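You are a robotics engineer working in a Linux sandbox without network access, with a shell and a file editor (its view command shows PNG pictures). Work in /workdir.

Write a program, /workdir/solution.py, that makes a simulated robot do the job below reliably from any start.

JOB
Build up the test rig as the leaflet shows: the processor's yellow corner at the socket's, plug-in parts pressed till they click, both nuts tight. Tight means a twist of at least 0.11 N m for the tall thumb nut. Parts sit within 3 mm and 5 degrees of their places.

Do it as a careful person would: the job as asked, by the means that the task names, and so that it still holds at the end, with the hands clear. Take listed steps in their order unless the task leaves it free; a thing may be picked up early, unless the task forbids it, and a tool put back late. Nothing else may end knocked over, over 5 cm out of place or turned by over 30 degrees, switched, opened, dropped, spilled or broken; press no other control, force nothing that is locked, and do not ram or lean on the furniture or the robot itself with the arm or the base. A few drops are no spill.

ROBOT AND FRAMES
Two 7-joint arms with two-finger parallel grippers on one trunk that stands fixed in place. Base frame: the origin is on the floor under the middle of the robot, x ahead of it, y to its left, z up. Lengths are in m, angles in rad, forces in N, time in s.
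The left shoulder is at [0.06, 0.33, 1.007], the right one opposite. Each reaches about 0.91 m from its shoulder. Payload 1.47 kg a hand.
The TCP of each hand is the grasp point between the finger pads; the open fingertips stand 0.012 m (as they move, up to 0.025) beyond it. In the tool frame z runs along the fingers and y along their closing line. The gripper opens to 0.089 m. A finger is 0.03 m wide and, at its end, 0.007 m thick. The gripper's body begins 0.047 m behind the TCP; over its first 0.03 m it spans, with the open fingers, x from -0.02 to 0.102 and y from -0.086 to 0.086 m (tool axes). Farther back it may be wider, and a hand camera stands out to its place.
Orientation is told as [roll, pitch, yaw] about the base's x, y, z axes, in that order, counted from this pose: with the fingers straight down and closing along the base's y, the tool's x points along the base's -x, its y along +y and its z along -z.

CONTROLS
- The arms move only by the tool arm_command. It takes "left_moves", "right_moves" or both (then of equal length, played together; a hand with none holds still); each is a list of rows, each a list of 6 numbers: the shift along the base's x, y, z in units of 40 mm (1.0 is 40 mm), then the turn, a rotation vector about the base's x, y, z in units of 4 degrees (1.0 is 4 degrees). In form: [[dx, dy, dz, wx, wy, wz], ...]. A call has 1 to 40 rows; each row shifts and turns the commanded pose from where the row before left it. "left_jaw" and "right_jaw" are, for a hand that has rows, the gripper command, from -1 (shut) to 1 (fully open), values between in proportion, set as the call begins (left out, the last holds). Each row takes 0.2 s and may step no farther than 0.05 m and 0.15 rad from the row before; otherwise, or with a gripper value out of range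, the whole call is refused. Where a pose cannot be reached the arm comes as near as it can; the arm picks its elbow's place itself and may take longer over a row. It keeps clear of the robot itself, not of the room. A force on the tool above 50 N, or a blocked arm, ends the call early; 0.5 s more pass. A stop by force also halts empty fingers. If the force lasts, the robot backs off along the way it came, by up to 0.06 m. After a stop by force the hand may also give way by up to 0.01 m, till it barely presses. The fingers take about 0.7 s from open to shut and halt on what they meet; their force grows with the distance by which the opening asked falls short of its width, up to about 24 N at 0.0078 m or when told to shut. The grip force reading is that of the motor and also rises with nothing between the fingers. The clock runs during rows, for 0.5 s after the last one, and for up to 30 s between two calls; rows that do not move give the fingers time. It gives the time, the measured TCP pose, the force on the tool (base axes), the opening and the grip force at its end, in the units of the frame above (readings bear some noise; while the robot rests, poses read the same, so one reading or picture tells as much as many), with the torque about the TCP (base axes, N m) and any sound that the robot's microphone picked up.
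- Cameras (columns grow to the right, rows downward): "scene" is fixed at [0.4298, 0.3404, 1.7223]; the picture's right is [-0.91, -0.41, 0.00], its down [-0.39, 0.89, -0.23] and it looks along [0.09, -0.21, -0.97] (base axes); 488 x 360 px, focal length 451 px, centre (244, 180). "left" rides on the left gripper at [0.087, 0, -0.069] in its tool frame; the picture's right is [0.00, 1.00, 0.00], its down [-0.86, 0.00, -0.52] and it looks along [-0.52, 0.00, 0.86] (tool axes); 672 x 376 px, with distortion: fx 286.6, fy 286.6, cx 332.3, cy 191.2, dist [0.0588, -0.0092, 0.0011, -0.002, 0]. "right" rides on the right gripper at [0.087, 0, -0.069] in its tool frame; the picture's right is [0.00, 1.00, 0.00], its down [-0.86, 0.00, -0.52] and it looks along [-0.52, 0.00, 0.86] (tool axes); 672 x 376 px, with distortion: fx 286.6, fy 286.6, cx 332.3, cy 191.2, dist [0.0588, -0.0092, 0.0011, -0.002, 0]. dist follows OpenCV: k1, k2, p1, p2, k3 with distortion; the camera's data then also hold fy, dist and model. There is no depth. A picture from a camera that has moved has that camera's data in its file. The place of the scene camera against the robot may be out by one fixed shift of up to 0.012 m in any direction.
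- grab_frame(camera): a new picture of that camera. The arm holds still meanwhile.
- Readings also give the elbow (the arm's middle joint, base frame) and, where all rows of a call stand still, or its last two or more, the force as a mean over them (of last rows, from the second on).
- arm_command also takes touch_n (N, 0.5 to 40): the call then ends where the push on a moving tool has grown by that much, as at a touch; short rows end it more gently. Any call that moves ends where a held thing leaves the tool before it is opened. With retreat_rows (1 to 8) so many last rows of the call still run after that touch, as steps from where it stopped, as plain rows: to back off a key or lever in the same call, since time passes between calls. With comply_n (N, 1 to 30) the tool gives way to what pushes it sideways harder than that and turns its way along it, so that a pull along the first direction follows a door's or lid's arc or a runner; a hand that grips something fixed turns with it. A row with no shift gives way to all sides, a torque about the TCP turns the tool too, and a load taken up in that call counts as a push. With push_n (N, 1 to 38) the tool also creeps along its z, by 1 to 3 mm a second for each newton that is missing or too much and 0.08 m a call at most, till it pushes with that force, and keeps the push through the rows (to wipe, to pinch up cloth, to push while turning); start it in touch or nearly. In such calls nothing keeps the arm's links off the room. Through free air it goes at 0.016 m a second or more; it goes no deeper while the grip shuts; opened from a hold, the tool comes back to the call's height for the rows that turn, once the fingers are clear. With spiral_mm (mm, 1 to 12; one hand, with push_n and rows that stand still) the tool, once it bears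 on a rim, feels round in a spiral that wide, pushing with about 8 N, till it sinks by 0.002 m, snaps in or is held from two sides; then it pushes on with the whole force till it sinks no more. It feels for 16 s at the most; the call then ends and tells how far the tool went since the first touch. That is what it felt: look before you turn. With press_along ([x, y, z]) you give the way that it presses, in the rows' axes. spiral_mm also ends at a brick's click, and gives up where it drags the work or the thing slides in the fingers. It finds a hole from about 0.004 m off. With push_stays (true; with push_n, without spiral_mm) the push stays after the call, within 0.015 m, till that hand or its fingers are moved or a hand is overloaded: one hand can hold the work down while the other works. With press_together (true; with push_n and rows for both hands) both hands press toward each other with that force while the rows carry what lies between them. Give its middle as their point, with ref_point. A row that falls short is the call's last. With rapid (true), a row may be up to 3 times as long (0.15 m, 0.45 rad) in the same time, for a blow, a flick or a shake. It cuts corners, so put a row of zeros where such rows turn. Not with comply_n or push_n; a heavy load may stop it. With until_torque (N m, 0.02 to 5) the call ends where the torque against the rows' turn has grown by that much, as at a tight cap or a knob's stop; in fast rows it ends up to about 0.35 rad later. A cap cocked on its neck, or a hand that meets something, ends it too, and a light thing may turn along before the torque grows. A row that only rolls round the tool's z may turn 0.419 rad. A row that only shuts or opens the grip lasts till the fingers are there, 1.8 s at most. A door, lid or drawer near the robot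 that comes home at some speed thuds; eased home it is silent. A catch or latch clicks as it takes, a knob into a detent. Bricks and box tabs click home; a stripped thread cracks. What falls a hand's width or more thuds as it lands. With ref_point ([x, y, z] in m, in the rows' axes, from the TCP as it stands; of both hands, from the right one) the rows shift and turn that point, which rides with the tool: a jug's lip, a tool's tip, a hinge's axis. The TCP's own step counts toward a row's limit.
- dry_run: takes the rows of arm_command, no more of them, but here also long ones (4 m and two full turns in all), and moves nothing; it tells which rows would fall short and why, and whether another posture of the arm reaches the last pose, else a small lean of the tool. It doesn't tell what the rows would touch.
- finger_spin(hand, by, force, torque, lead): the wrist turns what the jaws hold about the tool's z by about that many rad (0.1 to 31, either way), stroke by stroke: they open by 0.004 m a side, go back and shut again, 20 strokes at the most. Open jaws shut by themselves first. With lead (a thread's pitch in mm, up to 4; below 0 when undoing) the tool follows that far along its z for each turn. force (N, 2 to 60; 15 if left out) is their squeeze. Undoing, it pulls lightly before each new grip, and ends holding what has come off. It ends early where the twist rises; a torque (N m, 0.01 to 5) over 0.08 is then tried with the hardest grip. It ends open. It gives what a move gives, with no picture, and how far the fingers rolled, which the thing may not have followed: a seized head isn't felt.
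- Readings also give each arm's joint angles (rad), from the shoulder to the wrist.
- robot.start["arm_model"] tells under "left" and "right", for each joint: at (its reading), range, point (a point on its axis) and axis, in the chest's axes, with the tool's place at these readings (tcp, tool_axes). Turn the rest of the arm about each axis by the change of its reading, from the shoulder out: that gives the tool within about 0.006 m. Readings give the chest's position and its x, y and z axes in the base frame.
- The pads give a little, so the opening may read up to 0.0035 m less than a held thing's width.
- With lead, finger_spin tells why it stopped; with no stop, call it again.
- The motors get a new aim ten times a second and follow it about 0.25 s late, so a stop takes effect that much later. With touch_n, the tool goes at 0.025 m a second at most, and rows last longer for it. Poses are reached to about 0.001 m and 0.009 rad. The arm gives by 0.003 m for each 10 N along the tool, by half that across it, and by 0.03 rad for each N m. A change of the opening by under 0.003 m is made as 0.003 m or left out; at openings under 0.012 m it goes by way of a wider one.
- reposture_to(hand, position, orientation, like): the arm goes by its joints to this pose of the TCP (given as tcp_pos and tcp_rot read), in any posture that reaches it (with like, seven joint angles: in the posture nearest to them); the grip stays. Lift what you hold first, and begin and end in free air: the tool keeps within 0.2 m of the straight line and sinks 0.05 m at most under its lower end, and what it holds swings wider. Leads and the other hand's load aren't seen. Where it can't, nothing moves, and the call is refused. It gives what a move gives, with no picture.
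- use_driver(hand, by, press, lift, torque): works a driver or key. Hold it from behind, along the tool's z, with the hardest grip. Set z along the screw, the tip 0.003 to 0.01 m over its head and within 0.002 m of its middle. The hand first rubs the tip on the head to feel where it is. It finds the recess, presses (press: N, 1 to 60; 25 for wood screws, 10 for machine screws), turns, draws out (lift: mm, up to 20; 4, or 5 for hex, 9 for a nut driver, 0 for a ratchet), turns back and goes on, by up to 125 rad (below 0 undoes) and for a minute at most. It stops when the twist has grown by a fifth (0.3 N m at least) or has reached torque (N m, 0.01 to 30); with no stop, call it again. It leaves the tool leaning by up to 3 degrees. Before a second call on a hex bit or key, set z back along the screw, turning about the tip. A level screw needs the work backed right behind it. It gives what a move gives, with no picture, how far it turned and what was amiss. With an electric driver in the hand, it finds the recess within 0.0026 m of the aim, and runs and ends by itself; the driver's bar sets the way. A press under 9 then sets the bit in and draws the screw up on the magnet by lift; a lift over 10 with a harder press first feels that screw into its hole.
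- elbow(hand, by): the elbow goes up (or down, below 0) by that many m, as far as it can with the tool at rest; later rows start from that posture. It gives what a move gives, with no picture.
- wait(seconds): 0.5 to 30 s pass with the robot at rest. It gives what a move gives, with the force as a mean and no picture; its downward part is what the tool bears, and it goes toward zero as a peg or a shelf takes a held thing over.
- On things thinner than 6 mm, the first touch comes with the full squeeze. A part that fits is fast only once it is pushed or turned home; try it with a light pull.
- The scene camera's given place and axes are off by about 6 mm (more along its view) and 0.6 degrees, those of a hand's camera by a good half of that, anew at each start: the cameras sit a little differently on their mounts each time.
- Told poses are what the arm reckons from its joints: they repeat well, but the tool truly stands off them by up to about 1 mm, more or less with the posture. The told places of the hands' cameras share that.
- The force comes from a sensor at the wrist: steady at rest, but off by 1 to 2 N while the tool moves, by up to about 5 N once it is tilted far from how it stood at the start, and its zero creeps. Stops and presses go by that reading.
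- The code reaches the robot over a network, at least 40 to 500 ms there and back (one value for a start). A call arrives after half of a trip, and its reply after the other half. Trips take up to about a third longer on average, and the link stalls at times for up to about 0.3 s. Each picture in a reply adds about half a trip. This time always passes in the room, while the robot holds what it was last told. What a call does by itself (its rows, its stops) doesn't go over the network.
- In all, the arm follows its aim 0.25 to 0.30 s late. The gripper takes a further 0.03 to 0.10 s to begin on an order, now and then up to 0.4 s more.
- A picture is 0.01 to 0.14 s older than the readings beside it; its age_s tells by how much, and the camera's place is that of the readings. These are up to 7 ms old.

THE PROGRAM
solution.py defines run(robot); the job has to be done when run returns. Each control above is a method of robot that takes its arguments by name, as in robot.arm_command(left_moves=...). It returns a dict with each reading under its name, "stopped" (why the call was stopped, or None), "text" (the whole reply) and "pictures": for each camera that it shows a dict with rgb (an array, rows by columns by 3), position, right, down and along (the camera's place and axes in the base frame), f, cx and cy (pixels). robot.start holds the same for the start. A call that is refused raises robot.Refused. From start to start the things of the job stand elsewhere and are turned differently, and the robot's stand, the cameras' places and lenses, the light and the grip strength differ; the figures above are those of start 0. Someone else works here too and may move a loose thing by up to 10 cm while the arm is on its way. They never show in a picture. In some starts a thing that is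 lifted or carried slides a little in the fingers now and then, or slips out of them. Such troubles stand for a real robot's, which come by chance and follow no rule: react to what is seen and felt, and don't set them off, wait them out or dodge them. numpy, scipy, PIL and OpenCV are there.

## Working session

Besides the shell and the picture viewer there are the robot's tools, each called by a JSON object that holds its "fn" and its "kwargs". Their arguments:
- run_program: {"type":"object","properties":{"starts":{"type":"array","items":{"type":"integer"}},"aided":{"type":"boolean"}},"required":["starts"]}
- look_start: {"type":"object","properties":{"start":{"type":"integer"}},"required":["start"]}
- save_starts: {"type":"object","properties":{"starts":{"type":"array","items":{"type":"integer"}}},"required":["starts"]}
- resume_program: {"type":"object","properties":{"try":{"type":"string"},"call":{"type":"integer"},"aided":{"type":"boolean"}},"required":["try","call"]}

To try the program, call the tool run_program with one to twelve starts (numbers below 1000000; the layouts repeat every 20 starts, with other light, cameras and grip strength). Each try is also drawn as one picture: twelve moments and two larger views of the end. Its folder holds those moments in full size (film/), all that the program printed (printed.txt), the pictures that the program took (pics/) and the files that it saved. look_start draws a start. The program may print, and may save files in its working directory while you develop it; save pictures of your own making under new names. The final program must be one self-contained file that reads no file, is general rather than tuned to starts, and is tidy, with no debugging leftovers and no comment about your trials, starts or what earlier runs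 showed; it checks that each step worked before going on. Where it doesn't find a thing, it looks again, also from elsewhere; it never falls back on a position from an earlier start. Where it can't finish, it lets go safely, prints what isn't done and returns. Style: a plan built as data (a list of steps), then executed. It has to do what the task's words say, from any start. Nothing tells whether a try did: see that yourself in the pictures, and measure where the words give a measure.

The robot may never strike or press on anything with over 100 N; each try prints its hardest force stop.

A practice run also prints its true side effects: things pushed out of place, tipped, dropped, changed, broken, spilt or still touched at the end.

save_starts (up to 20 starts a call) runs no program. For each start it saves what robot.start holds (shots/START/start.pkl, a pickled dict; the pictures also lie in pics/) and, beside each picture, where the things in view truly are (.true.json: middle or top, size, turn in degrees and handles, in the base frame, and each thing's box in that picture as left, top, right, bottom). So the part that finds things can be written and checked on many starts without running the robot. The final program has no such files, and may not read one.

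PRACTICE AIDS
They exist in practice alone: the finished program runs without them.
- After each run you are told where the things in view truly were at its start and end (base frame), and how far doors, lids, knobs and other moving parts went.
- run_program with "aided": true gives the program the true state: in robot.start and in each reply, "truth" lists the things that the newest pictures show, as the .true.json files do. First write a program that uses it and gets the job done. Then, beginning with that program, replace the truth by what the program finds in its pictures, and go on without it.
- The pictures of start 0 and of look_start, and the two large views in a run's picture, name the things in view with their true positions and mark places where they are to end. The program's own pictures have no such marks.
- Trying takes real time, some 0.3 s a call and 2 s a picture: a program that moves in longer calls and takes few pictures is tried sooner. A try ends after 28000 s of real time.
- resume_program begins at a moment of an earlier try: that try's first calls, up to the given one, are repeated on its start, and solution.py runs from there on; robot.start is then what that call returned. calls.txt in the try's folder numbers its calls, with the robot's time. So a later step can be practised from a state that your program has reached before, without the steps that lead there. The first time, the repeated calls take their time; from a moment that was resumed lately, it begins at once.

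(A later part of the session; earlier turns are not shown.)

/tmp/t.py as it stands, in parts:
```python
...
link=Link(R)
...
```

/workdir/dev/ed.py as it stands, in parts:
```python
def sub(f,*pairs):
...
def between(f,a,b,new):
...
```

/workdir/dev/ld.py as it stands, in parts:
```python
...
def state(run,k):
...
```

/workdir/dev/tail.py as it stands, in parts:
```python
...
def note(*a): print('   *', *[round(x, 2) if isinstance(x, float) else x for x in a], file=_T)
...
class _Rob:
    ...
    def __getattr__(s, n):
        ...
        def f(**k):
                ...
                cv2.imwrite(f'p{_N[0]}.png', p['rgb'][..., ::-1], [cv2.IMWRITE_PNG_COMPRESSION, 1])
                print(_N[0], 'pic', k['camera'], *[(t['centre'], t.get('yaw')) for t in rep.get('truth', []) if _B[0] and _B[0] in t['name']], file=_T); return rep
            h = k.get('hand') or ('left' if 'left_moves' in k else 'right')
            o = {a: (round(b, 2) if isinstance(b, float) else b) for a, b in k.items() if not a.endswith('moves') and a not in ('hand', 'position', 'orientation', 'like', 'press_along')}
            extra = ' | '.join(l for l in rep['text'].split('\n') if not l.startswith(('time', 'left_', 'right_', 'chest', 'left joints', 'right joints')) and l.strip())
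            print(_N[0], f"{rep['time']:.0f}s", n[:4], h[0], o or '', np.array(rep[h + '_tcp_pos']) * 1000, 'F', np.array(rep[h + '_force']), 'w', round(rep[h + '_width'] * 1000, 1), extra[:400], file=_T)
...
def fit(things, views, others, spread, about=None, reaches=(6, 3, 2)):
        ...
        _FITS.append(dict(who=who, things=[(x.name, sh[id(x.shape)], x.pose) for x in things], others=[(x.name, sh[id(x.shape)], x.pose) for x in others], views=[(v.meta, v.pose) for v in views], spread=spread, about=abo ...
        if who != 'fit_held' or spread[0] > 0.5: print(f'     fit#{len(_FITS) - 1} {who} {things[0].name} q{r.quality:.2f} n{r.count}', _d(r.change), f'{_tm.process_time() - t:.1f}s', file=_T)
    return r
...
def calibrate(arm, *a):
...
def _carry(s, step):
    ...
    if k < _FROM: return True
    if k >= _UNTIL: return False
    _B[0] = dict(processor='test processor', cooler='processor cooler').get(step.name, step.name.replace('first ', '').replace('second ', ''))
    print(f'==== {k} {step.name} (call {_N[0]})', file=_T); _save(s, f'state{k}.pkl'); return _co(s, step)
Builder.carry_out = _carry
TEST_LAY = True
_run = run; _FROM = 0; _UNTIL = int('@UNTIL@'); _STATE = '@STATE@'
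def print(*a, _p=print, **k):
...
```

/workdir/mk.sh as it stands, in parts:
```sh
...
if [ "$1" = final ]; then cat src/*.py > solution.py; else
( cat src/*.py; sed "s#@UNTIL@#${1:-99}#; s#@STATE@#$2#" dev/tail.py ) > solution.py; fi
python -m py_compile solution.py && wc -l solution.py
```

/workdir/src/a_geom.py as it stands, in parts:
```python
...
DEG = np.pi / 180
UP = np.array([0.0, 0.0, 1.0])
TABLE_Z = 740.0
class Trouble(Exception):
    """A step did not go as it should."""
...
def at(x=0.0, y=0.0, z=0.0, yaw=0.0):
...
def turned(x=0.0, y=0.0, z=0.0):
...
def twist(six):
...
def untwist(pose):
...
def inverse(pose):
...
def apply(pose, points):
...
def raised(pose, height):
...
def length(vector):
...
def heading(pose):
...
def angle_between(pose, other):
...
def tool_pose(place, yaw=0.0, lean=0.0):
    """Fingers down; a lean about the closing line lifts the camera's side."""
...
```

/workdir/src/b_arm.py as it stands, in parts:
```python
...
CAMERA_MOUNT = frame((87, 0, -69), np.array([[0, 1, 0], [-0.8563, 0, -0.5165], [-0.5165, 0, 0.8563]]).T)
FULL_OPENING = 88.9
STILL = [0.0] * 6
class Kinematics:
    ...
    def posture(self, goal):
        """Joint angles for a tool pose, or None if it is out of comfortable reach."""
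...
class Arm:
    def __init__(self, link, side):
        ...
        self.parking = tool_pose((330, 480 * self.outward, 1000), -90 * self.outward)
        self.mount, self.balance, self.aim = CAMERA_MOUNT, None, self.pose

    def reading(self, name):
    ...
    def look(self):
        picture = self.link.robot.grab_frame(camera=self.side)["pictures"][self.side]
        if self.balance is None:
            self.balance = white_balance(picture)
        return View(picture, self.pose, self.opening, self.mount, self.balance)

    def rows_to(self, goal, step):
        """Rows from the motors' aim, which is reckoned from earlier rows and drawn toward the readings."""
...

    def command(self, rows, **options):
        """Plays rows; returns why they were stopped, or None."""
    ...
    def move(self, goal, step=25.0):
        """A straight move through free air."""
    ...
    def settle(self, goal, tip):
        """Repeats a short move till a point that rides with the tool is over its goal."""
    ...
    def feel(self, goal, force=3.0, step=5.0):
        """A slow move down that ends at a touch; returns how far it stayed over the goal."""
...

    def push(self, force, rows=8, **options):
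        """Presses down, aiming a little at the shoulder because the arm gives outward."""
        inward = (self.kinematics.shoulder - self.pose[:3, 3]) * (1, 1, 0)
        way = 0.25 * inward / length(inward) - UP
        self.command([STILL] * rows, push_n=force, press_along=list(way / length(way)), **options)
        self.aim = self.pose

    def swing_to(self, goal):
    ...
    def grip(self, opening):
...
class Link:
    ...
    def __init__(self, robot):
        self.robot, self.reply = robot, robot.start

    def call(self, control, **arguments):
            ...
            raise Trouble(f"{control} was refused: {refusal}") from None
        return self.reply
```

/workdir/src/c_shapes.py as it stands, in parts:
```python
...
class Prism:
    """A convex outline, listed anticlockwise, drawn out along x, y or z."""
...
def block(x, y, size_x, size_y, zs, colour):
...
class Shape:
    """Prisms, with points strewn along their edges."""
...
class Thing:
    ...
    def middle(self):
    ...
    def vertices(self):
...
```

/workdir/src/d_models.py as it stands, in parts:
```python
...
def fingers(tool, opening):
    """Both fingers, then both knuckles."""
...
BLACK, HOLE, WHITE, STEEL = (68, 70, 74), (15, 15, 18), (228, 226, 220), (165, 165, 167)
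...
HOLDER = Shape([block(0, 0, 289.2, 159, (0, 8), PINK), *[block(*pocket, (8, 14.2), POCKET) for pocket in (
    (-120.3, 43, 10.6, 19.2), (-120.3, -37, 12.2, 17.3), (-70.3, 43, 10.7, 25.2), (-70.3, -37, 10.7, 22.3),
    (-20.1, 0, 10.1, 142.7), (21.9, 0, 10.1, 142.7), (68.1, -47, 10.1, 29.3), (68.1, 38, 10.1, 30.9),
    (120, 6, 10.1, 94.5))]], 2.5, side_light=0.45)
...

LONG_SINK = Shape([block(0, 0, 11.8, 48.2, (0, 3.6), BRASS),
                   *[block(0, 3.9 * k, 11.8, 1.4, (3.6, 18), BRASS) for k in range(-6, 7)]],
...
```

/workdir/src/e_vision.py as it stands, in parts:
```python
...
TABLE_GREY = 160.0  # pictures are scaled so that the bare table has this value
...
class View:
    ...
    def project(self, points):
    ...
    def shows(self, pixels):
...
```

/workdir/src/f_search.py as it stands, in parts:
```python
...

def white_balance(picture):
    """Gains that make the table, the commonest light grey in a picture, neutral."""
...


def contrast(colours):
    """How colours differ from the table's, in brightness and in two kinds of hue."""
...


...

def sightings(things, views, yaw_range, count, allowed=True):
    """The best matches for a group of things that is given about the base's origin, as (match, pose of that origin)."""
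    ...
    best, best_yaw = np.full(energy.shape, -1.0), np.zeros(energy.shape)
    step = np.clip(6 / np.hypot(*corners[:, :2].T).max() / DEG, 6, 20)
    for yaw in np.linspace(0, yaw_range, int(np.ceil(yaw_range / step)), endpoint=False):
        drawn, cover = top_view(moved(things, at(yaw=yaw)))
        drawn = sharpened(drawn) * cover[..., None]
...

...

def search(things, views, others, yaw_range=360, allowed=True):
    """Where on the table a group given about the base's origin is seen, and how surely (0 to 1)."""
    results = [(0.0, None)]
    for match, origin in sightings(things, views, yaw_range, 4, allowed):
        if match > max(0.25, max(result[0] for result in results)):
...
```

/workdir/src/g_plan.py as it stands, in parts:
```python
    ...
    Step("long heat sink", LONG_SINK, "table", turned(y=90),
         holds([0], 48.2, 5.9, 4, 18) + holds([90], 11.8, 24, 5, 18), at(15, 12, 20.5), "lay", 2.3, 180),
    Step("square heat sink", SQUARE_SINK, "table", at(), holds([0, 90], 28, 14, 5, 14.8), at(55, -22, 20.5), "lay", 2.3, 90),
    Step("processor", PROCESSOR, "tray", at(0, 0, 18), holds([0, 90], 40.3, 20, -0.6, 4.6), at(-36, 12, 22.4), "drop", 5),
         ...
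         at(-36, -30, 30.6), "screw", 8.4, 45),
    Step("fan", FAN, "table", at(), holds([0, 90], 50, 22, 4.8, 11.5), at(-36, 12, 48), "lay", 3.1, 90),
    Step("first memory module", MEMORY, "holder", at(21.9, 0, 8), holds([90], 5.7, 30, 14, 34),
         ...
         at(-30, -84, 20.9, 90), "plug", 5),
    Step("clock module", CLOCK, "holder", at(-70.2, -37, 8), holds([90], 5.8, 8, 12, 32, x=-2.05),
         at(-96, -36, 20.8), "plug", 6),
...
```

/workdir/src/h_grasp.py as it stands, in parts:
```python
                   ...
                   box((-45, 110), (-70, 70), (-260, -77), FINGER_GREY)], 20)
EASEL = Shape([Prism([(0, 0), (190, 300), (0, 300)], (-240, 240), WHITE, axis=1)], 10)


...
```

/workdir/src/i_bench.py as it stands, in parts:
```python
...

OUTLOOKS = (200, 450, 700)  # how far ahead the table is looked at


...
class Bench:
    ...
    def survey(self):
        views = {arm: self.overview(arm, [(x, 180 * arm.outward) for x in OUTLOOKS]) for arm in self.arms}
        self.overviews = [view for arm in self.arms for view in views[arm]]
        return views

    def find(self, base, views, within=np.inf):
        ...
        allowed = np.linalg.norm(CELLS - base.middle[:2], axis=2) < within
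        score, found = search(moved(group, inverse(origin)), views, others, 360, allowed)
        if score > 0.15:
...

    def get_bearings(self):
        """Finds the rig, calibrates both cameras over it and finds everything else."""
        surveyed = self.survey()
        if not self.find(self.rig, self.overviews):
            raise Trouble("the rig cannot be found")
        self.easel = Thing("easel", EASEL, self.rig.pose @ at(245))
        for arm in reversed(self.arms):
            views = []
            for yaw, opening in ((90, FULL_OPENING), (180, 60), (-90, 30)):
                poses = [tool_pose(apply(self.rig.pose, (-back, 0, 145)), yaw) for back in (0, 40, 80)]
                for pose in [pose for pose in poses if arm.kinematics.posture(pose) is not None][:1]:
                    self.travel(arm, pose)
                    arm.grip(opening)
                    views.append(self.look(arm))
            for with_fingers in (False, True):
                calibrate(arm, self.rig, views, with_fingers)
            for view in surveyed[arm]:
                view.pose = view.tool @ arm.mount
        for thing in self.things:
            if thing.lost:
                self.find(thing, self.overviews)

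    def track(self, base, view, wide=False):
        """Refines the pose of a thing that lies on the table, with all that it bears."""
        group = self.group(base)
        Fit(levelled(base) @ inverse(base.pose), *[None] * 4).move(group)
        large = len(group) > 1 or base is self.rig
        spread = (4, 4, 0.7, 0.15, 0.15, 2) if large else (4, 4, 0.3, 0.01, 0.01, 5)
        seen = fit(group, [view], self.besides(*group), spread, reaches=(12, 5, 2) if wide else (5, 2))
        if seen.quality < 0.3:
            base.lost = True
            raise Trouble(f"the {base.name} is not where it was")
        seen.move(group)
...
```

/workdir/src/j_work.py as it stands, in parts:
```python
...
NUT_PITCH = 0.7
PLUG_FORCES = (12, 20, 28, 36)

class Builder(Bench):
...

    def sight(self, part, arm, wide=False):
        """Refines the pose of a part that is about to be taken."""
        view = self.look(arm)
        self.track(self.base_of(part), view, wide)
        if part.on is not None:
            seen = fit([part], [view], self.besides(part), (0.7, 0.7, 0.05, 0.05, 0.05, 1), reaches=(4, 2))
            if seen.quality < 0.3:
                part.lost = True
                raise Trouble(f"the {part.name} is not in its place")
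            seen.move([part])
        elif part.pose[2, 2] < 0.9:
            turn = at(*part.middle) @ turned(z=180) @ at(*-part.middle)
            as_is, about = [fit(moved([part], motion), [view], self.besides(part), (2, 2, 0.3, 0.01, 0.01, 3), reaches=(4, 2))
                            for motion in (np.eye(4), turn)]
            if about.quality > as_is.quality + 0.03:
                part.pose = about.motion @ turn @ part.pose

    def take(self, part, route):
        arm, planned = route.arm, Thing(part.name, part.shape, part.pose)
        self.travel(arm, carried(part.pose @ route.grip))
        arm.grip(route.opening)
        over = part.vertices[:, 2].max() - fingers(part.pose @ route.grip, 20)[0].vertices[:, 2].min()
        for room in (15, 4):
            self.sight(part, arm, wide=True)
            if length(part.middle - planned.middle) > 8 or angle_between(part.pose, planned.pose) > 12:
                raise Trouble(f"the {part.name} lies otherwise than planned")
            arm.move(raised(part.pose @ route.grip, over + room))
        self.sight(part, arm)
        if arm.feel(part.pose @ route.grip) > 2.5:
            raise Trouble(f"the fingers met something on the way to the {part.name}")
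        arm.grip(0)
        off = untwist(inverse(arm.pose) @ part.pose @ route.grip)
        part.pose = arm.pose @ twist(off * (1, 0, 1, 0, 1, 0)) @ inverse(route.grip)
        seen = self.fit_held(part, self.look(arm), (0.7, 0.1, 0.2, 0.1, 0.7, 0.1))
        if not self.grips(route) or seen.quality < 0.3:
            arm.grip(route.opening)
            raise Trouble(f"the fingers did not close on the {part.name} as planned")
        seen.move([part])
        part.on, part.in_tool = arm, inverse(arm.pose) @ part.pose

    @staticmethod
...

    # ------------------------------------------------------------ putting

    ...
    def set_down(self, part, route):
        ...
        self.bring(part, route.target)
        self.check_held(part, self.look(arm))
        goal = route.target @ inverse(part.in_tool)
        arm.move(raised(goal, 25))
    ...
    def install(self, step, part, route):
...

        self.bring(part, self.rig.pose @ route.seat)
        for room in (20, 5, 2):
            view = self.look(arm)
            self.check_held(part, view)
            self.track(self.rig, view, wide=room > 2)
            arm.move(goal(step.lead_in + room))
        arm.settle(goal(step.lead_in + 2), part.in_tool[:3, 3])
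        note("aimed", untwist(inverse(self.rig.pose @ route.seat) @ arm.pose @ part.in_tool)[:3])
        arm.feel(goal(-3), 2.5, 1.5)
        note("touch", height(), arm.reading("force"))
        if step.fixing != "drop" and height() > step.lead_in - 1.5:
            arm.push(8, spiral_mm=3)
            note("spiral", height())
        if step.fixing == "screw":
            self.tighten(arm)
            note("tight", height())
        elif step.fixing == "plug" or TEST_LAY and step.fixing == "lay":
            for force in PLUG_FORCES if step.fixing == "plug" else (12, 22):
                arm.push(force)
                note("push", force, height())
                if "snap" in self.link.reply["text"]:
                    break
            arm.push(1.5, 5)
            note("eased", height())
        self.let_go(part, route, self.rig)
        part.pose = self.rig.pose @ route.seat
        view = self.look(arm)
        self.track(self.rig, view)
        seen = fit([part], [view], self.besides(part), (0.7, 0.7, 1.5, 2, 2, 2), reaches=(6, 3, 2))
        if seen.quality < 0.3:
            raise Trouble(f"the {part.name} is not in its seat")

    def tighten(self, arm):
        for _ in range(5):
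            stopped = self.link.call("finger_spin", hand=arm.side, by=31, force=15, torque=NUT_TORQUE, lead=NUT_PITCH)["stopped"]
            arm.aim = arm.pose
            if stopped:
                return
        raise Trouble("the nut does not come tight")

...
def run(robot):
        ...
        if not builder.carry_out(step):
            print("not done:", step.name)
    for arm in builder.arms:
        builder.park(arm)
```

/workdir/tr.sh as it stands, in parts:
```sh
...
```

```bash
cd /workdir && cp -r src src_v8 && cd dev && cat > e6.py <<'E'
from ed import *
sub('src/b_arm.py',
'self.mount, self.balance, self.aim = CAMERA_MOUNT, None, self.pose','self.mount, self.balance, self.aim = CAMERA_MOUNT, np.ones(3), self.pose',
'''        if self.balance is None:
            self.balance = white_balance(picture)
''','',
'''    def rows_to(self''','''    def even_out(self, view, places, percentile):
        """Sets the camera's gains so that the table, at places that are mostly bare, looks neutral."""
        pixels = view.project(places[None])
        gains = TABLE_GREY / np.percentile(view.sample(pixels)[view.shows(pixels)], percentile, axis=0)
        self.balance = self.balance * gains
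        view.image *= np.float32(gains)

    def rows_to(self''',
'''    def push(self, force, rows=8, **options):
        """Presses down, aiming a little at the shoulder because the arm gives outward."""
        inward = (self.kinematics.shoulder - self.pose[:3, 3]) * (1, 1, 0)
        way = 0.25 * inward / length(inward) - UP
        self.command([STILL] * rows, push_n=force, press_along=list(way / length(way)), **options)
        self.aim = self.pose
''','''    def push(self, force, rows=(STILL,) * 8, **options):
        """Presses down, aiming a little at the shoulder because the arm gives outward."""
        inward = (self.kinematics.shoulder - self.pose[:3, 3]) * (1, 1, 0)
        way = 0.3 * inward / length(inward) - UP
        self.command(list(rows), push_n=force, press_along=list(way / length(way)), **options)
        self.aim = self.pose

    def wiggle(self):
        """Works the tool to and fro along its pads under a light push."""
        along = self.pose[:3, 0] * 0.5 / 40
        self.push(5, [[*along * way, 0, 0, 0.08 * turn] for way, turn in zip(
            np.repeat([1, -1, 1], [5, 10, 5]), np.tile(np.repeat([1, -1, 1], [1, 2, 1]), 5) * 3)])
''',
'self.robot, self.reply = robot, robot.start','self.robot, self.reply, self.clicks = robot, robot.start, 0',
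'''        return self.reply
''','''        self.clicks += any(line.startswith("heard") and "snap" in line for line in self.reply["text"].splitlines())
        return self.reply
''')
between('src/f_search.py','def white_balance','def contrast','')
sub('src/f_search.py','def sightings(things, views, yaw_range, count, allowed=True):','def sightings(things, views, yaws, count, allowed=True):',
'''    step = np.clip(6 / np.hypot(*corners[:, :2].T).max() / DEG, 6, 20)
    for yaw in np.linspace(0, yaw_range, int(np.ceil(yaw_range / step)), endpoint=False):
''','''    for yaw in yaws:
''',
'def search(things, views, others, yaw_range=360, allowed=True):','def search(things, views, others, allowed=True):',
'''    for match, origin in sightings(things, views, yaw_range, 4, allowed):''',
'''    steps = int(np.clip(np.hypot(*things[0].vertices[:, :2].T).max(), 18, 60))
    for match, origin in sightings(things, views, np.arange(steps) * 360 / steps, 4, allowed):''')
sub('src/h_grasp.py','EASEL = Shape([Prism([(0, 0), (190, 300), (0, 300)], (-240, 240), WHITE, axis=1)], 10)\n','')
sub('src/d_models.py','LONG_SINK = ','''EASEL = Shape([Prism([(0, -3), (278, 157), (0, 200)], (-214, 214), WHITE, axis=1)], 10)
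LEAFLET_FOOT = Shape([block(23, 0, 76, 420, (0, 65), (205, 205, 205)), *[  # its lowest row of pictures, seen from above
    block(23, y, 48, 52, (65, 66), (grey, grey, grey)) for y, grey in ((152, 115), (50, 115), (-50, 65), (-150, 50))]], 10)

LONG_SINK = ''')
sub('src/i_bench.py','OUTLOOKS = (200, 450, 700)  # how far ahead the table is looked at\n',
'''FIRST_LOOKS = ((500, 50), (350, 50), (650, 50), (500, 250))  # where the rig is looked for
GRID = np.array([(x, y, 0) for x in range(-150, 151, 10) for y in range(-140, 141, 10)], float)
''',
'''        views = {arm: self.overview(arm, [(x, 180 * arm.outward) for x in OUTLOOKS]) for arm in self.arms}
        self.overviews = [view for arm in self.arms for view in views[arm]]
        return views
''','''        x, y = self.rig.middle[:2]
        self.overviews = [view for arm in self.arms
                          for view in self.overview(arm, [(x + ahead, y + 130 * arm.outward) for ahead in (-110, 110)])]
''','views, others, 360, allowed)','views, others, allowed)')
between('src/i_bench.py','    def get_bearings','    def track','''    def get_bearings(self):
        """Finds the rig, calibrates both cameras over it and finds everything else."""
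        left = self.arms[0]
        for place in FIRST_LOOKS:
            view, = self.overview(left, [place])
            left.even_out(view, GRID + (*place, TABLE_Z), 80)
            if self.find(self.rig, [view]):
                break
        else:
            raise Trouble("the rig cannot be found")
        border = GRID[(np.abs(GRID) > (130, 115, 1)).any(1)]
        for arm in self.arms:
            view, = self.overview(arm, [self.rig.middle[:2]])
            arm.even_out(view, apply(self.rig.pose, border), 55)
            views = []
            for yaw, opening in ((90, FULL_OPENING), (180, 60), (-90, 30)):
                poses = [tool_pose(apply(self.rig.pose, (-back, 0, 145)), yaw) for back in (0, 40, 80)]
                for pose in [pose for pose in poses if arm.kinematics.posture(pose) is not None][:1]:
                    self.travel(arm, pose)
                    arm.grip(opening)
                    views.append(self.look(arm))
            for with_fingers in (False, True):
                calibrate(arm, self.rig, views, with_fingers)
        self.survey()
        behind = np.linalg.norm(CELLS - self.rig.middle[:2] - (250, 0), axis=2) < 120
        (_, foot), = sightings([Thing("leaflet", LEAFLET_FOOT, at())], self.overviews, range(-8, 9, 2), 1, behind)
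        self.easel = Thing("easel", EASEL, foot)
        for thing in self.things:
            if thing.lost:
                self.find(thing, self.overviews)

''')
sub('src/g_plan.py','at(15, 12, 20.5), "lay"','at(15, 12, 20.5), "plug"','at(55, -22, 20.5), "lay"','at(55, -22, 20.5), "plug"','at(-36, 12, 48), "lay"','at(-36, 12, 48), "plug"',
'holds([90], 5.8, 8, 12, 32, x=-2.05)','holds([90], 5.2, 8, 12, 32, x=-1.8)')
sub('src/j_work.py','PLUG_FORCES = (12, 20, 28, 36)','PLUG_FORCE = 20  # N\nSTUCK_WEIGHT = 2.3  # N; no part weighs as much')
between('src/j_work.py','    def sight','    # ------------------------------------------------------------ putting','''    def sight(self, part, arm, wide=False):
        """Refines the pose of a part that is about to be taken. One in a pocket sits where the pocket is."""
        view = self.look(arm)
        self.track(self.base_of(part), view, wide)
        if part.on is not None:
            seen = fit([part], [view], self.besides(part), (0.7, 0.7, 0.05, 0.05, 0.05, 1), reaches=(4, 2))
            if seen.quality < 0.3:
                part.lost = True
                raise Trouble(f"the {part.name} is not in its place")
            if part.on.shape is not HOLDER:
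                seen.move([part])
        elif part.pose[2, 2] < 0.9:
            turn = at(*part.middle) @ turned(z=180) @ at(*-part.middle)
            as_is, about = [fit(moved([part], motion), [view], self.besides(part), (2, 2, 0.3, 0.01, 0.01, 3), reaches=(4, 2))
                            for motion in (np.eye(4), turn)]
            if about.quality > as_is.quality + 0.03:
                part.pose = about.motion @ turn @ part.pose

    def take(self, part, route):
        arm, planned = route.arm, Thing(part.name, part.shape, part.pose)
        self.travel(arm, carried(part.pose @ route.grip))
        arm.grip(route.opening)
        over = part.vertices[:, 2].max() - fingers(part.pose @ route.grip, 20)[0].vertices[:, 2].min()
        for room in (15, 4):
            self.sight(part, arm, wide=True)
            if length(part.middle - planned.middle) > 8 or angle_between(part.pose, planned.pose) > 12:
                raise Trouble(f"the {part.name} lies otherwise than planned")
            arm.move(raised(part.pose @ route.grip, over + room))
        self.sight(part, arm)
        if arm.feel(part.pose @ route.grip) > 2.5:
            raise Trouble(f"the fingers met something on the way to the {part.name}")
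        unloaded = arm.reading("force")
        arm.grip(0)
        off = untwist(inverse(arm.pose) @ part.pose @ route.grip)
        note("closed", off[:3], off[3:] / DEG, arm.reading("force") - unloaded, arm.reading("wrist_torque"))
        in_tool, down = twist(off * (1, 0, 1, 0, 1, 0)) @ inverse(route.grip), arm.pose
        if self.grips(route):
            arm.move(raised(down, 9), 3)
            note("lifted", arm.reading("force") - unloaded)
            if unloaded[2] - arm.reading("force")[2] < STUCK_WEIGHT:
                part.on, part.in_tool = arm, in_tool
                return
            arm.feel(down)
        arm.grip(route.opening)
        raise Trouble(f"the {part.name} did not come up as planned")

    @staticmethod
    def grips(route):
        return max(0.5, route.hold.width - 4) < route.arm.opening < route.hold.width + 2

''')
sub('src/j_work.py','''        self.check_held(part, self.look(arm))
        goal''','''        goal''')
between('src/j_work.py','        self.bring(part, self.rig.pose @ route.seat)','    def tighten','''        self.bring(part, self.rig.pose @ route.seat)
        for room in (25, 10):
            self.track(self.rig, self.look(arm), wide=True)
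            arm.move(goal(step.lead_in + room))
        self.track(self.rig, self.look(arm))
        if arm.feel(goal(step.lead_in + 4)) < 1.5:
            arm.settle(goal(step.lead_in + 4), part.in_tool[:3, 3])
        note("aimed", untwist(inverse(self.rig.pose @ route.seat) @ arm.pose @ part.in_tool)[:3])
        clicks = self.link.clicks
        arm.feel(goal(-3), 2.5, 1.5)
        note("touch", height(), arm.reading("force"))
        if step.fixing != "drop" and height() > step.lead_in - 1.5:
            arm.push(8, spiral_mm=3)
            note("spiral", height())
        if step.fixing == "screw":
            self.tighten(arm)
            note("tight", height())
        elif step.fixing == "plug":
            self.press_home(arm, clicks)
            note("pressed", height(), untwist(inverse(self.rig.pose @ route.seat) @ arm.pose @ part.in_tool)[:3])
        self.let_go(part, route, self.rig)
        part.pose = self.rig.pose @ route.seat
        view = self.look(arm)
        self.track(self.rig, view)
        seen = fit([part], [view], self.besides(part), (0.7, 0.7, 1.5, 2, 2, 2), reaches=(6, 3, 2))
        if seen.quality < 0.3 or step.fixing == "plug" and self.link.clicks == clicks:
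            raise Trouble(f"the {part.name} is not in its seat")

    def press_home(self, arm, clicks):
        for attempt in range(3):
            if self.link.clicks > clicks:
                break
            if attempt:
                arm.wiggle()
                note("wiggled")
            arm.push(PLUG_FORCE + 2 * attempt)
        arm.push(1.5, (STILL,) * 5)

''')
sub('src/j_work.py','''            print("not done:", step.name)
''','''            print("not done:", step.name)
            break
''')
sub('dev/tail.py','''        if who != 'fit_held' or spread[0] > 0.5: print(''','''        print(''',
"TEST_LAY = True\n","",
"    if k >= _UNTIL: return False\n","    if k >= _UNTIL: return False\n    if k == 0: note('easel', s.easel.pose[:2, 3], heading(s.easel.pose), 'rig', s.rig.pose[:2, 3], [a.balance for a in s.arms], [k for k in s.link.reply if not k.startswith(('left', 'right'))])\n",
"*[(t['centre'], t.get('yaw')) for t","*[(t['centre'], t.get('yaw'), t.get('tilt')) for t",
"'right joints'))","'right joints', 'stops so'))")
E
python e6.py && cd .. && ./mk.sh && cd dev && cat > x.py <<'E'
from ld import *
for run in ('008_start2','008_start11','008_start0','008_start5'):
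    b=state(run,0);border=GRID[(np.abs(GRID) > (130, 115, 1)).any(1)]
    for k,arm in enumerate(b.arms):
        vs=b.overviews[3*k:3*k+3];old=arm.balance.copy();im=vs[1].image.copy();arm.even_out(vs[1],apply(b.rig.pose,border),55);g=arm.balance/old
        vs[0].image*=np.float32(g);vs[2].image*=np.float32(g);print(g,end=' ')
    behind = np.linalg.norm(CELLS - b.rig.middle[:2] - (250, 0), axis=2) < 120
    for m,f in sightings([Thing("leaflet", LEAFLET_FOOT, at())], b.overviews, range(-8, 9, 2), 2, behind): print(round(m,2),f[:2,3],round(heading(f)),end=' ')
    print(len(b.free_spots()))
    for n in ('cooler','fan','long heat sink','square heat sink'):
        p=b.parts[n];o=at(*p.middle[:2],740);s,f=search(moved([p],inverse(o)),b.overviews,b.besides(p));print('   ',n,round(s,2),f is not None and f[:2,3],end='')
    print()
E
python x.py
```

```text
1512 solution.py
[1.04 1.05 1.06] [0.46 0.46 0.49] 0.38 [680. 110.] 2 0.18 [822.  80.] 6 6
    cooler 0.66 [ 496.   -117.97]    fan 0.93 [623.59 -84.44]    long heat sink 0.56 [ 693.31 -142.49]    square heat sink 0.49 [637.5  26.1]
[0.97 0.97 0.97] [0.37 0.38 0.41] 0.49 [626. -76.] 2 0.19 [738.   4.] 2 6
    cooler 0.65 [ 359.65 -213.73]    fan 0.96 [ 475.68 -222.21]    long heat sink 0.61 [ 418.44 -287.79]    square heat sink 0.48 [ 538.34 -195.47]
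[0.28 0.29 0.3 ] [0.31 0.32 0.34] 0.5 [820. 150.] -4 0.14 [888.  22.] 0 6
    cooler 0.63 [551.17 -88.84]    fan 0.71 [754.15 106.24]    long heat sink 0.76 [744.87 -25.4 ]    square heat sink 0.64 [411.68 149.42]
[0.36 0.37 0.4 ] [0.41 0.41 0.44] 0.54 [814. -20.] 0 0.07 [ 750. -142.] -2 6
    cooler 0.65 [ 534.43 -217.69]    fan 0.9 [ 645.23 -240.  ]    long heat sink 0.66 [ 715.17 -196.35]    square heat sink 0.47 [701.6  -15.77]
```

{"fn": "run_program", "kwargs": {"starts": [1,3,7,8], "aided": true}}

```text
start 1: the program ran to its end; ended at 1200 s after 523 calls; force stops 0; side effects: none; picture: runs/009_start1/film.png
truly, at the start (base frame, m): test rig middle [0.465, -0.035, 0.76], turned -90.0 degrees; test processor middle [0.31, -0.186, 0.76], turned -92.0 degrees; processor cooler middle [0.407, -0.24, 0.752], turned 102.0 degrees; memory module middle [0.433, 0.181, 0.765], turned -177.0 degrees; memory module middle [0.475, 0.183, 0.765], turned -177.0 degrees; graphics card middle [0.568, 0.187, 0.783], turned -87.0 degrees; network card middle [0.514, 0.218, 0.778], turned -87.0 degrees; flash drive middle [0.522, 0.138, 0.788], turned -87.0 degrees; round beeper middle [0.332, 0.22, 0.758], turned -87.0 degrees; start module middle [0.335, 0.14, 0.759], turned -87.0 degrees; code display middle [0.379, 0.222, 0.765], turned -87.0 degrees; clock module middle [0.383, 0.142, 0.765], turned -87.0 degrees; square heat sink middle [0.498, -0.213, 0.747], turned 92.0 degrees; long heat sink middle [0.629, -0.093, 0.746], turned 45.0 degrees; tall thumb nut middle [0.288, -0.236, 0.764], turned 88.0 degrees; tall thumb nut middle [0.324, -0.273, 0.764], turned 88.0 degrees
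truly, at the end (base frame, m): test rig middle [0.464, -0.035, 0.76], turned -90.0 degrees; processor cooler middle [0.429, -0.024, 0.779], turned -90.0 degrees; memory module middle [0.434, -0.119, 0.778], turned -90.0 degrees; memory module middle [0.434, -0.097, 0.778], turned -90.0 degrees; graphics card middle [0.559, -0.023, 0.796], turned -90.0 degrees; network card middle [0.519, 0.015, 0.791], turned -90.0 degrees; flash drive middle [0.53, -0.108, 0.801], turned -90.0 degrees; round beeper middle [0.368, 0.037, 0.771], turned -90.0 degrees; start module middle [0.368, 0.003, 0.771], turned -90.0 degrees; code display middle [0.366, -0.032, 0.778], turned -90.0 degrees; clock module middle [0.366, -0.071, 0.778], turned -90.0 degrees; square heat sink middle [0.519, -0.057, 0.767], turned 90.0 degrees; long heat sink middle [0.479, -0.023, 0.769], turned 90.0 degrees; tall thumb nut middle [0.428, 0.019, 0.787], turned 162.0 degrees; tall thumb nut middle [0.428, -0.065, 0.787], turned 66.0 degrees; cooler fan middle [0.429, -0.024, 0.794], turned 0.0 degrees
cpu 118

start 3: the program ran to its end; ended at 947 s after 456 calls; force stops 0; side effects: none; picture: runs/009_start3/film.png
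truly, at the start (base frame, m): test rig middle [0.405, 0.067, 0.76], turned -88.0 degrees; test processor middle [0.27, -0.092, 0.76], turned -90.0 degrees; processor cooler middle [0.378, -0.146, 0.752], turned -105.0 degrees; memory module middle [0.436, 0.276, 0.765], turned -180.0 degrees; memory module middle [0.478, 0.276, 0.765], turned -180.0 degrees; graphics card middle [0.571, 0.276, 0.783], turned -90.0 degrees; network card middle [0.518, 0.309, 0.778], turned -90.0 degrees; flash drive middle [0.523, 0.229, 0.788], turned -90.0 degrees; round beeper middle [0.336, 0.319, 0.758], turned -90.0 degrees; start module middle [0.336, 0.239, 0.759], turned -90.0 degrees; code display middle [0.384, 0.319, 0.765], turned -90.0 degrees; clock module middle [0.384, 0.239, 0.765], turned -90.0 degrees; square heat sink middle [0.595, 0.137, 0.747], turned 3.0 degrees; long heat sink middle [0.602, 0.062, 0.746], turned -114.0 degrees; tall thumb nut middle [0.25, -0.143, 0.764], turned 90.0 degrees; tall thumb nut middle [0.288, -0.179, 0.764], turned 90.0 degrees
truly, at the end (base frame, m): test rig middle [0.405, 0.067, 0.76], turned -88.0 degrees; processor cooler middle [0.369, 0.079, 0.779], turned -88.0 degrees; memory module middle [0.378, -0.017, 0.778], turned -88.0 degrees; memory module middle [0.377, 0.004, 0.778], turned -88.0 degrees; graphics card middle [0.499, 0.083, 0.796], turned -88.0 degrees; network card middle [0.501, 0.307, 0.754], turned -100.0 degrees; flash drive middle [0.522, 0.228, 0.788], turned -90.0 degrees; round beeper middle [0.307, 0.136, 0.771], turned -88.0 degrees; start module middle [0.308, 0.102, 0.771], turned -88.0 degrees; code display middle [0.307, 0.067, 0.778], turned -88.0 degrees; clock module middle [0.309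, 0.028, 0.778], turned -88.0 degrees; square heat sink middle [0.461, 0.047, 0.767], turned 92.0 degrees; long heat sink middle [0.42, 0.08, 0.769], turned -88.0 degrees; tall thumb nut middle [0.367, 0.12, 0.787], turned -158.0 degrees; tall thumb nut middle [0.37, 0.036, 0.787], turned 72.0 degrees; cooler fan middle [0.369, 0.079, 0.794], turned 2.0 degrees
network card: stopped in row 5 (left hand): the held thing left the tool; the commanded pose is now the measured one
DROPPED [517.65 309.27 879.71]
not done: network card
cpu 108

start 7: the program ran to its end; ended at 982 s after 497 calls; force stops 0; side effects: none; picture: runs/009_start7/film.png
truly, at the start (base frame, m): test rig middle [0.587, 0.063, 0.76], turned -90.0 degrees; test processor middle [0.458, -0.098, 0.76], turned -82.0 degrees; processor cooler middle [0.584, -0.136, 0.752], turned -84.0 degrees; memory module middle [0.633, 0.282, 0.765], turned -174.0 degrees; memory module middle [0.675, 0.286, 0.765], turned -174.0 degrees; graphics card middle [0.767, 0.296, 0.783], turned -84.0 degrees; network card middle [0.711, 0.324, 0.778], turned -84.0 degrees; flash drive middle [0.724, 0.244, 0.788], turned -84.0 degrees; round beeper middle [0.529, 0.314, 0.758], turned -84.0 degrees; start module middle [0.537, 0.235, 0.759], turned -84.0 degrees; code display middle [0.576, 0.319, 0.765], turned -84.0 degrees; clock module middle [0.585, 0.24, 0.765], turned -84.0 degrees; square heat sink middle [0.789, -0.042, 0.747], turned 94.0 degrees; long heat sink middle [0.733, -0.155, 0.746], turned 5.0 degrees; tall thumb nut middle [0.445, -0.152, 0.764], turned 98.0 degrees; tall thumb nut middle [0.487, -0.182, 0.764], turned 97.0 degrees
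truly, at the end (base frame, m): test rig middle [0.587, 0.063, 0.76], turned -89.0 degrees; processor cooler middle [0.551, 0.074, 0.779], turned -90.0 degrees; memory module middle [0.558, -0.022, 0.778], turned -89.0 degrees; memory module middle [0.558, 0.0, 0.778], turned -90.0 degrees; graphics card middle [0.681, 0.076, 0.796], turned -90.0 degrees; network card middle [0.642, 0.113, 0.791], turned -90.0 degrees; flash drive middle [0.654, -0.01, 0.801], turned -90.0 degrees; code display middle [0.489, 0.065, 0.778], turned -90.0 degrees; clock module middle [0.49, 0.026, 0.778], turned -90.0 degrees; square heat sink middle [0.642, 0.041, 0.767], turned 91.0 degrees; long heat sink middle [0.602, 0.075, 0.769], turned -90.0 degrees; tall thumb nut middle [0.551, 0.032, 0.787], turned -25.0 degrees; cooler fan middle [0.551, 0.074, 0.794], turned 1.0 degrees
cpu 111

start 8: the program ran to its end; ended at 1024 s after 508 calls; force stops 0; side effects: none; picture: runs/009_start8/film.png
truly, at the start (base frame, m): test rig middle [0.42, -0.032, 0.76], turned -89.0 degrees; test processor middle [0.329, -0.199, 0.76], turned -100.0 degrees; processor cooler middle [0.451, -0.222, 0.752], turned -18.0 degrees; memory module middle [0.408, 0.191, 0.765], turned 177.0 degrees; memory module middle [0.45, 0.189, 0.765], turned 177.0 degrees; graphics card middle [0.542, 0.185, 0.783], turned -93.0 degrees; network card middle [0.492, 0.221, 0.778], turned -93.0 degrees; flash drive middle [0.492, 0.14, 0.788], turned -93.0 degrees; round beeper middle [0.31, 0.239, 0.758], turned -93.0 degrees; start module middle [0.306, 0.159, 0.759], turned -93.0 degrees; code display middle [0.358, 0.237, 0.765], turned -93.0 degrees; clock module middle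 [0.354, 0.157, 0.765], turned -93.0 degrees; square heat sink middle [0.575, -0.203, 0.747], turned -124.0 degrees; long heat sink middle [0.583, -0.019, 0.746], turned 95.0 degrees; tall thumb nut middle [0.3, -0.246, 0.764], turned 80.0 degrees; tall thumb nut middle [0.331, -0.288, 0.764], turned 80.0 degrees
truly, at the end (base frame, m): test rig middle [0.419, -0.032, 0.76], turned -89.0 degrees; processor cooler middle [0.384, -0.021, 0.779], turned 91.0 degrees; memory module middle [0.391, -0.117, 0.778], turned -89.0 degrees; memory module middle [0.39, -0.095, 0.778], turned -89.0 degrees; graphics card middle [0.513, -0.018, 0.796], turned -89.0 degrees; network card middle [0.473, 0.018, 0.791], turned -89.0 degrees; flash drive middle [0.487, -0.104, 0.801], turned -89.0 degrees; round beeper middle [0.322, 0.038, 0.771], turned -89.0 degrees; start module middle [0.322, 0.004, 0.771], turned -89.0 degrees; code display middle [0.321, -0.031, 0.778], turned -89.0 degrees; clock module middle [0.322, -0.07, 0.778], turned -89.0 degrees; square heat sink middle [0.475, -0.053, 0.767], turned -179.0 degrees; long heat sink middle [0.434, -0.02, 0.769], turned -89.0 degrees; tall thumb nut middle [0.382, 0.021, 0.787], turned 116.0 degrees; tall thumb nut middle [0.384, -0.063, 0.787], turned -60.0 degrees; cooler fan middle [0.384, -0.021, 0.794], turned 91.0 degrees
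long heat sink: the long heat sink lies otherwise than planned
cpu 117
```

```bash
cd /workdir && ls runs/009_start1/film | tail -4; ./tr.sh 009_start3 14 99 '.' 170 | grep -v fit# | tail -14; grep -m1 easel runs/009_start*/trace.txt | cut -c1-330; for r in 1 3 7 8; do echo; echo $r; ./tr.sh 009_start$r 0 99 '====|!!!!|\* (touch|spiral|pressed|tight|wiggled|lifted)' 100 | sed -E 's/\(call.*//; s/touch ([-0-9.]+) .*/t\1/; s/lifted \[.* ([-0-9.]+) ?\]/L\1/' | tr '\n' ' ' | sed 's/====/\n/g; s/\* //g; s/  */ /g' | cut -c1-120; done
```

```text
08_572s.png
09_898s.png
10_1049s.png
11_1200s.png
449 936s arm_ l {'left_jaw': -1.0} [522.7 312.4 810.9] F [0.2 -0.4 0.5] w 1.7 
 * closed [0.48 -0.13 0.3 ] [0.1 -0.09 0.17] [0.1 -0.1 0.1] [0.04 0.02 0. ]
450 938s arm_ l [522.8 312.6 820. ] F [-0.3 -0.2 -0.3] w 1.7 
 * lifted [-0.4 0.1 -0.7]
451 939s arm_ l [522.2 312.6 913.8] F [-0.1 -0.1 -0.1] w 0.0 stopped in row 5 (left hand): the held thing left the tool; the commanded pose is now the measured one
!!!! network card: stopped in row 5 (left hand): the held thing left the tool; the commanded pose is now the measured one
!!!! DROPPED [517.65 309.27 879.71]
452 942s repo l [399.5 310.5 1036.3] F [0. -0.1 0.2] w 0.0 
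453 pic left ([0.501, 0.307, 0.754], -100.0, 86)
454 944s repo l [518.8 310.2 1036.2] F [-0.2 -0.1 0. ] w 0.0 
455 pic left ([0.501, 0.307, 0.754], -100.0, 86)
!!!! not done: network card
456 947s repo l [330.5 479.5 999.4] F [-0.2 -0.1 0.2] w 0.0 
!!!! cpu 108
runs/009_start1/trace.txt:   * easel [686. -78.] 2.0 rig [464.3  -34.73] [array([1.08, 1.09, 1.14]), array([1.  , 1.01, 1.05])] ['stopped', 'text', 'time', 'chest position', 'chest axes', 'truth', 'pictures']
runs/009_start3/trace.txt:   * easel [652.  94.] -2.0 rig [404.92  67.87] [array([0.91, 1.05, 1.17]), array([0.92, 1.02, 1.13])] ['stopped', 'text', 'time', 'chest position', 'chest axes', 'truth', 'pictures']
runs/009_start7/trace.txt:   * easel [862.   0.] 4.0 rig [586.98  63.24] [array([1.11, 1.09, 1.11]), array([0.99, 0.99, 1.03])] ['stopped', 'text', 'time', 'chest position', 'chest axes', 'truth', 'pictures']
runs/009_start8/trace.txt:   * easel [704. -94.] 8.0 rig [419.84 -32.15] [array([1.04, 1.1 , 1.16]), array([1.07, 1.13, 1.19])] ['stopped', 'text', 'time', 'chest position', 'chest axes', 'truth', 'pictures']

1

 0 long heat sink L-0.5 L-0.2 L-0.3 L-0.3 t0.36 pressed -0.94 [0.45 0.89 -0.94] 
 1 square heat sink L-0.2 t0.37 pressed -0.83 [-0.12 0.17 -0.83] 
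 2 processor L-0.6 t4.81 
 3 cooler L-1. t-0.28 
 4 first thumb nut L-0.1 t4.54 tight -0.86 
 5 second thumb nut L-0.7 t7.84 spiral 4.24 tight -0.36 
 6 fan L-0.4 t2.67 spiral 1.27 pressed -0.73 [-0.73 -0.43 -0.7 ] 
 7 first memory module L-0.9 t1.23 pressed 0.23 [0.13 -0.68 0.24] 
 8 second memory module L-0.5 t0.67 pressed -0.53 [0.07 -0.34 -0.53] 
 9 clock module L-0.3 t6.92 spiral 3.72 pressed -0.28 [0.21 -0.41 -0.24] 
 10 code display L-0.2 t0.72 pressed -0.28 [-0.04 0.14 -0.28] 
 11 start module L-0.1 t7.03 spiral -0.87 pressed -0.87 [0.1 -0.52 -0.86] 
 12 beeper L-0.4 t4.08 pressed -1.22 [0.13 0.42 -1.22] 
 13 graphics card L-1.1 t1.68 pressed 0.68 [0.15 -1.03 0.7 ] 
 14 network card L-0.7 t0.47 pressed -0.83 [0.21 -0.11 -0.83] 
 15 flash drive L-0.5 t0.78 pressed -0.42 [0.34 -0.73 -0.41] !!!! cpu 118 

3

 0 long heat sink L0. L-0.6 t0.28 pressed -1.32 [-0.04 0.02 -1.32] 
 1 square heat sink L-0.3 t2.59 spiral 2.79 pressed 0.89 [-0.21 -0.68 0.91] 
 2 processor L-0.9 t3.65 
 3 cooler L-1.2 t0.21 
 4 first thumb nut L-0.5 t4.29 tight -1.71 
 5 second thumb nut L-0.3 t4.98 tight 1.58 
 6 fan L-0.5 t2.82 spiral 1.12 pressed -0.18 [-1.08 0.46 -0.18] 
 7 first memory module L-0.6 t0.35 pressed -1.15 [0.25 0.2 -1.15] 
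 8 second memory module L-0.8 t-0.11 pressed -1.41 [0.21 0.05 -1.42] 
 9 clock module L0. t7.56 spiral -0.14 pressed -0.14 [0.36 -0.67 -0.1 ] 
 10 code display L-0.4 t0.54 pressed -0.56 [-0.07 -0.05 -0.56] 
 11 start module L-0.3 t7.93 spiral -0.17 pressed -0.17 [0.05 0.43 -0.16] 
 12 beeper L0. t4.31 pressed -1.19 [-0.35 0.19 -1.19] 
 13 graphics card L-1.5 t2.28 pressed 0.88 [-0.07 -0.27 0.9 ] 
 14 network card L-0.7 !!!! network card: stopped in row 5 (left hand): the held thing left the tool; the commanded pose

7

 0 long heat sink L-0.2 L-0.1 t0.82 spiral 1.02 pressed -0.68 [0.03 -0.33 -0.67] 
 1 square heat sink L-0.3 t-0.41 pressed -1.61 [0. -0.03 -1.58] 
 2 processor L-0.6 t3.86 
 3 cooler L-1.3 t0.5 
 4 first thumb nut L-0.7 t3.45 tight -1.05 
 5 second thumb nut L-0.2 t4.14 tight 0.54 
 6 fan L-0.6 t0.76 pressed -0.74 [-0.22 -0.38 -0.73] 
 7 first memory module L-0.8 t0.79 pressed -0.51 [0.28 -0.75 -0.49] 
 8 second memory module L-1.1 t0.23 pressed -0.87 [-0. -0.18 -0.86] 
 9 clock module L-0.2 t7.45 spiral -0.45 pressed -0.45 [0.15 -0.34 -0.45] 
 10 code display L-0.4 t1.18 pressed -0.32 [-0.01 -0.15 -0.31] 
 11 start module L-0.1 t7.82 spiral 3.52 pressed -0.28 [0.08 -0.58 -0.25] 
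 12 beeper L-0.5 t0.58 pressed -0.62 [0.34 -0.05 -0.62] 
 13 graphics card L-1.3 t5.82 spiral -0.28 pressed -0.28 [-0.06 -0.48 -0.2 ] 
 14 network card L-0.7 t0.26 pressed -0.74 [0.1 0.27 -0.74] 
 15 flash drive L-0.4 t1.07 pressed -0.33 [0.59 -0.41 -0.33] !!!! cpu 111 

8

 0 long heat sink !!!! long heat sink: the long heat sink lies otherwise than planned L-0.5 L-0.5 L-0.2 t0.15 pressed -1
 1 square heat sink L0. t0.13 pressed -1.27 [0.65 -0.27 -1.26] 
 2 processor L-0.8 t3.85 
 3 cooler L-1. t0.0 
 4 first thumb nut L-0.6 t4.0 tight -0.8 
 5 second thumb nut L0.2 t5.06 tight 0.06 
 6 fan L-0.8 t1.35 pressed 0.25 [0.7 -0.14 0.25] 
 7 first memory module L-0.3 t1.12 pressed -0.18 [-0.03 -0.51 -0.17] 
 8 second memory module L-0.7 t0.84 pressed -0.26 [-0.09 -0.49 -0.25] 
 9 clock module L-0.2 t6.04 spiral 2.64 pressed -1.36 [0.1 -0.61 -1.31] 
 10 code display L-0.3 t0.3 pressed -0.9 [-0.2 -0.48 -0.9 ] 
 11 start module L0.1 t7.55 spiral -0.65 pressed -0.65 [-0.53 -0.72 -0.64] 
 12 beeper L-0.4 t-0.21 pressed -2.01 [0.04 0.06 -2.01] 
 13 graphics card L-1.6 t5.41 spiral 0.51 pressed 0.51 [-0.12 -0.26 0.51] 
 14 network card L-0.5 t10.3 spiral 9.1 pressed 9.1 [0.19 -0.48 9.1 ] 
 15 flash drive L-0.2 t0.39 pressed -1.21 [0.11 -0.3 -1.21] !!!! cpu 117 
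```

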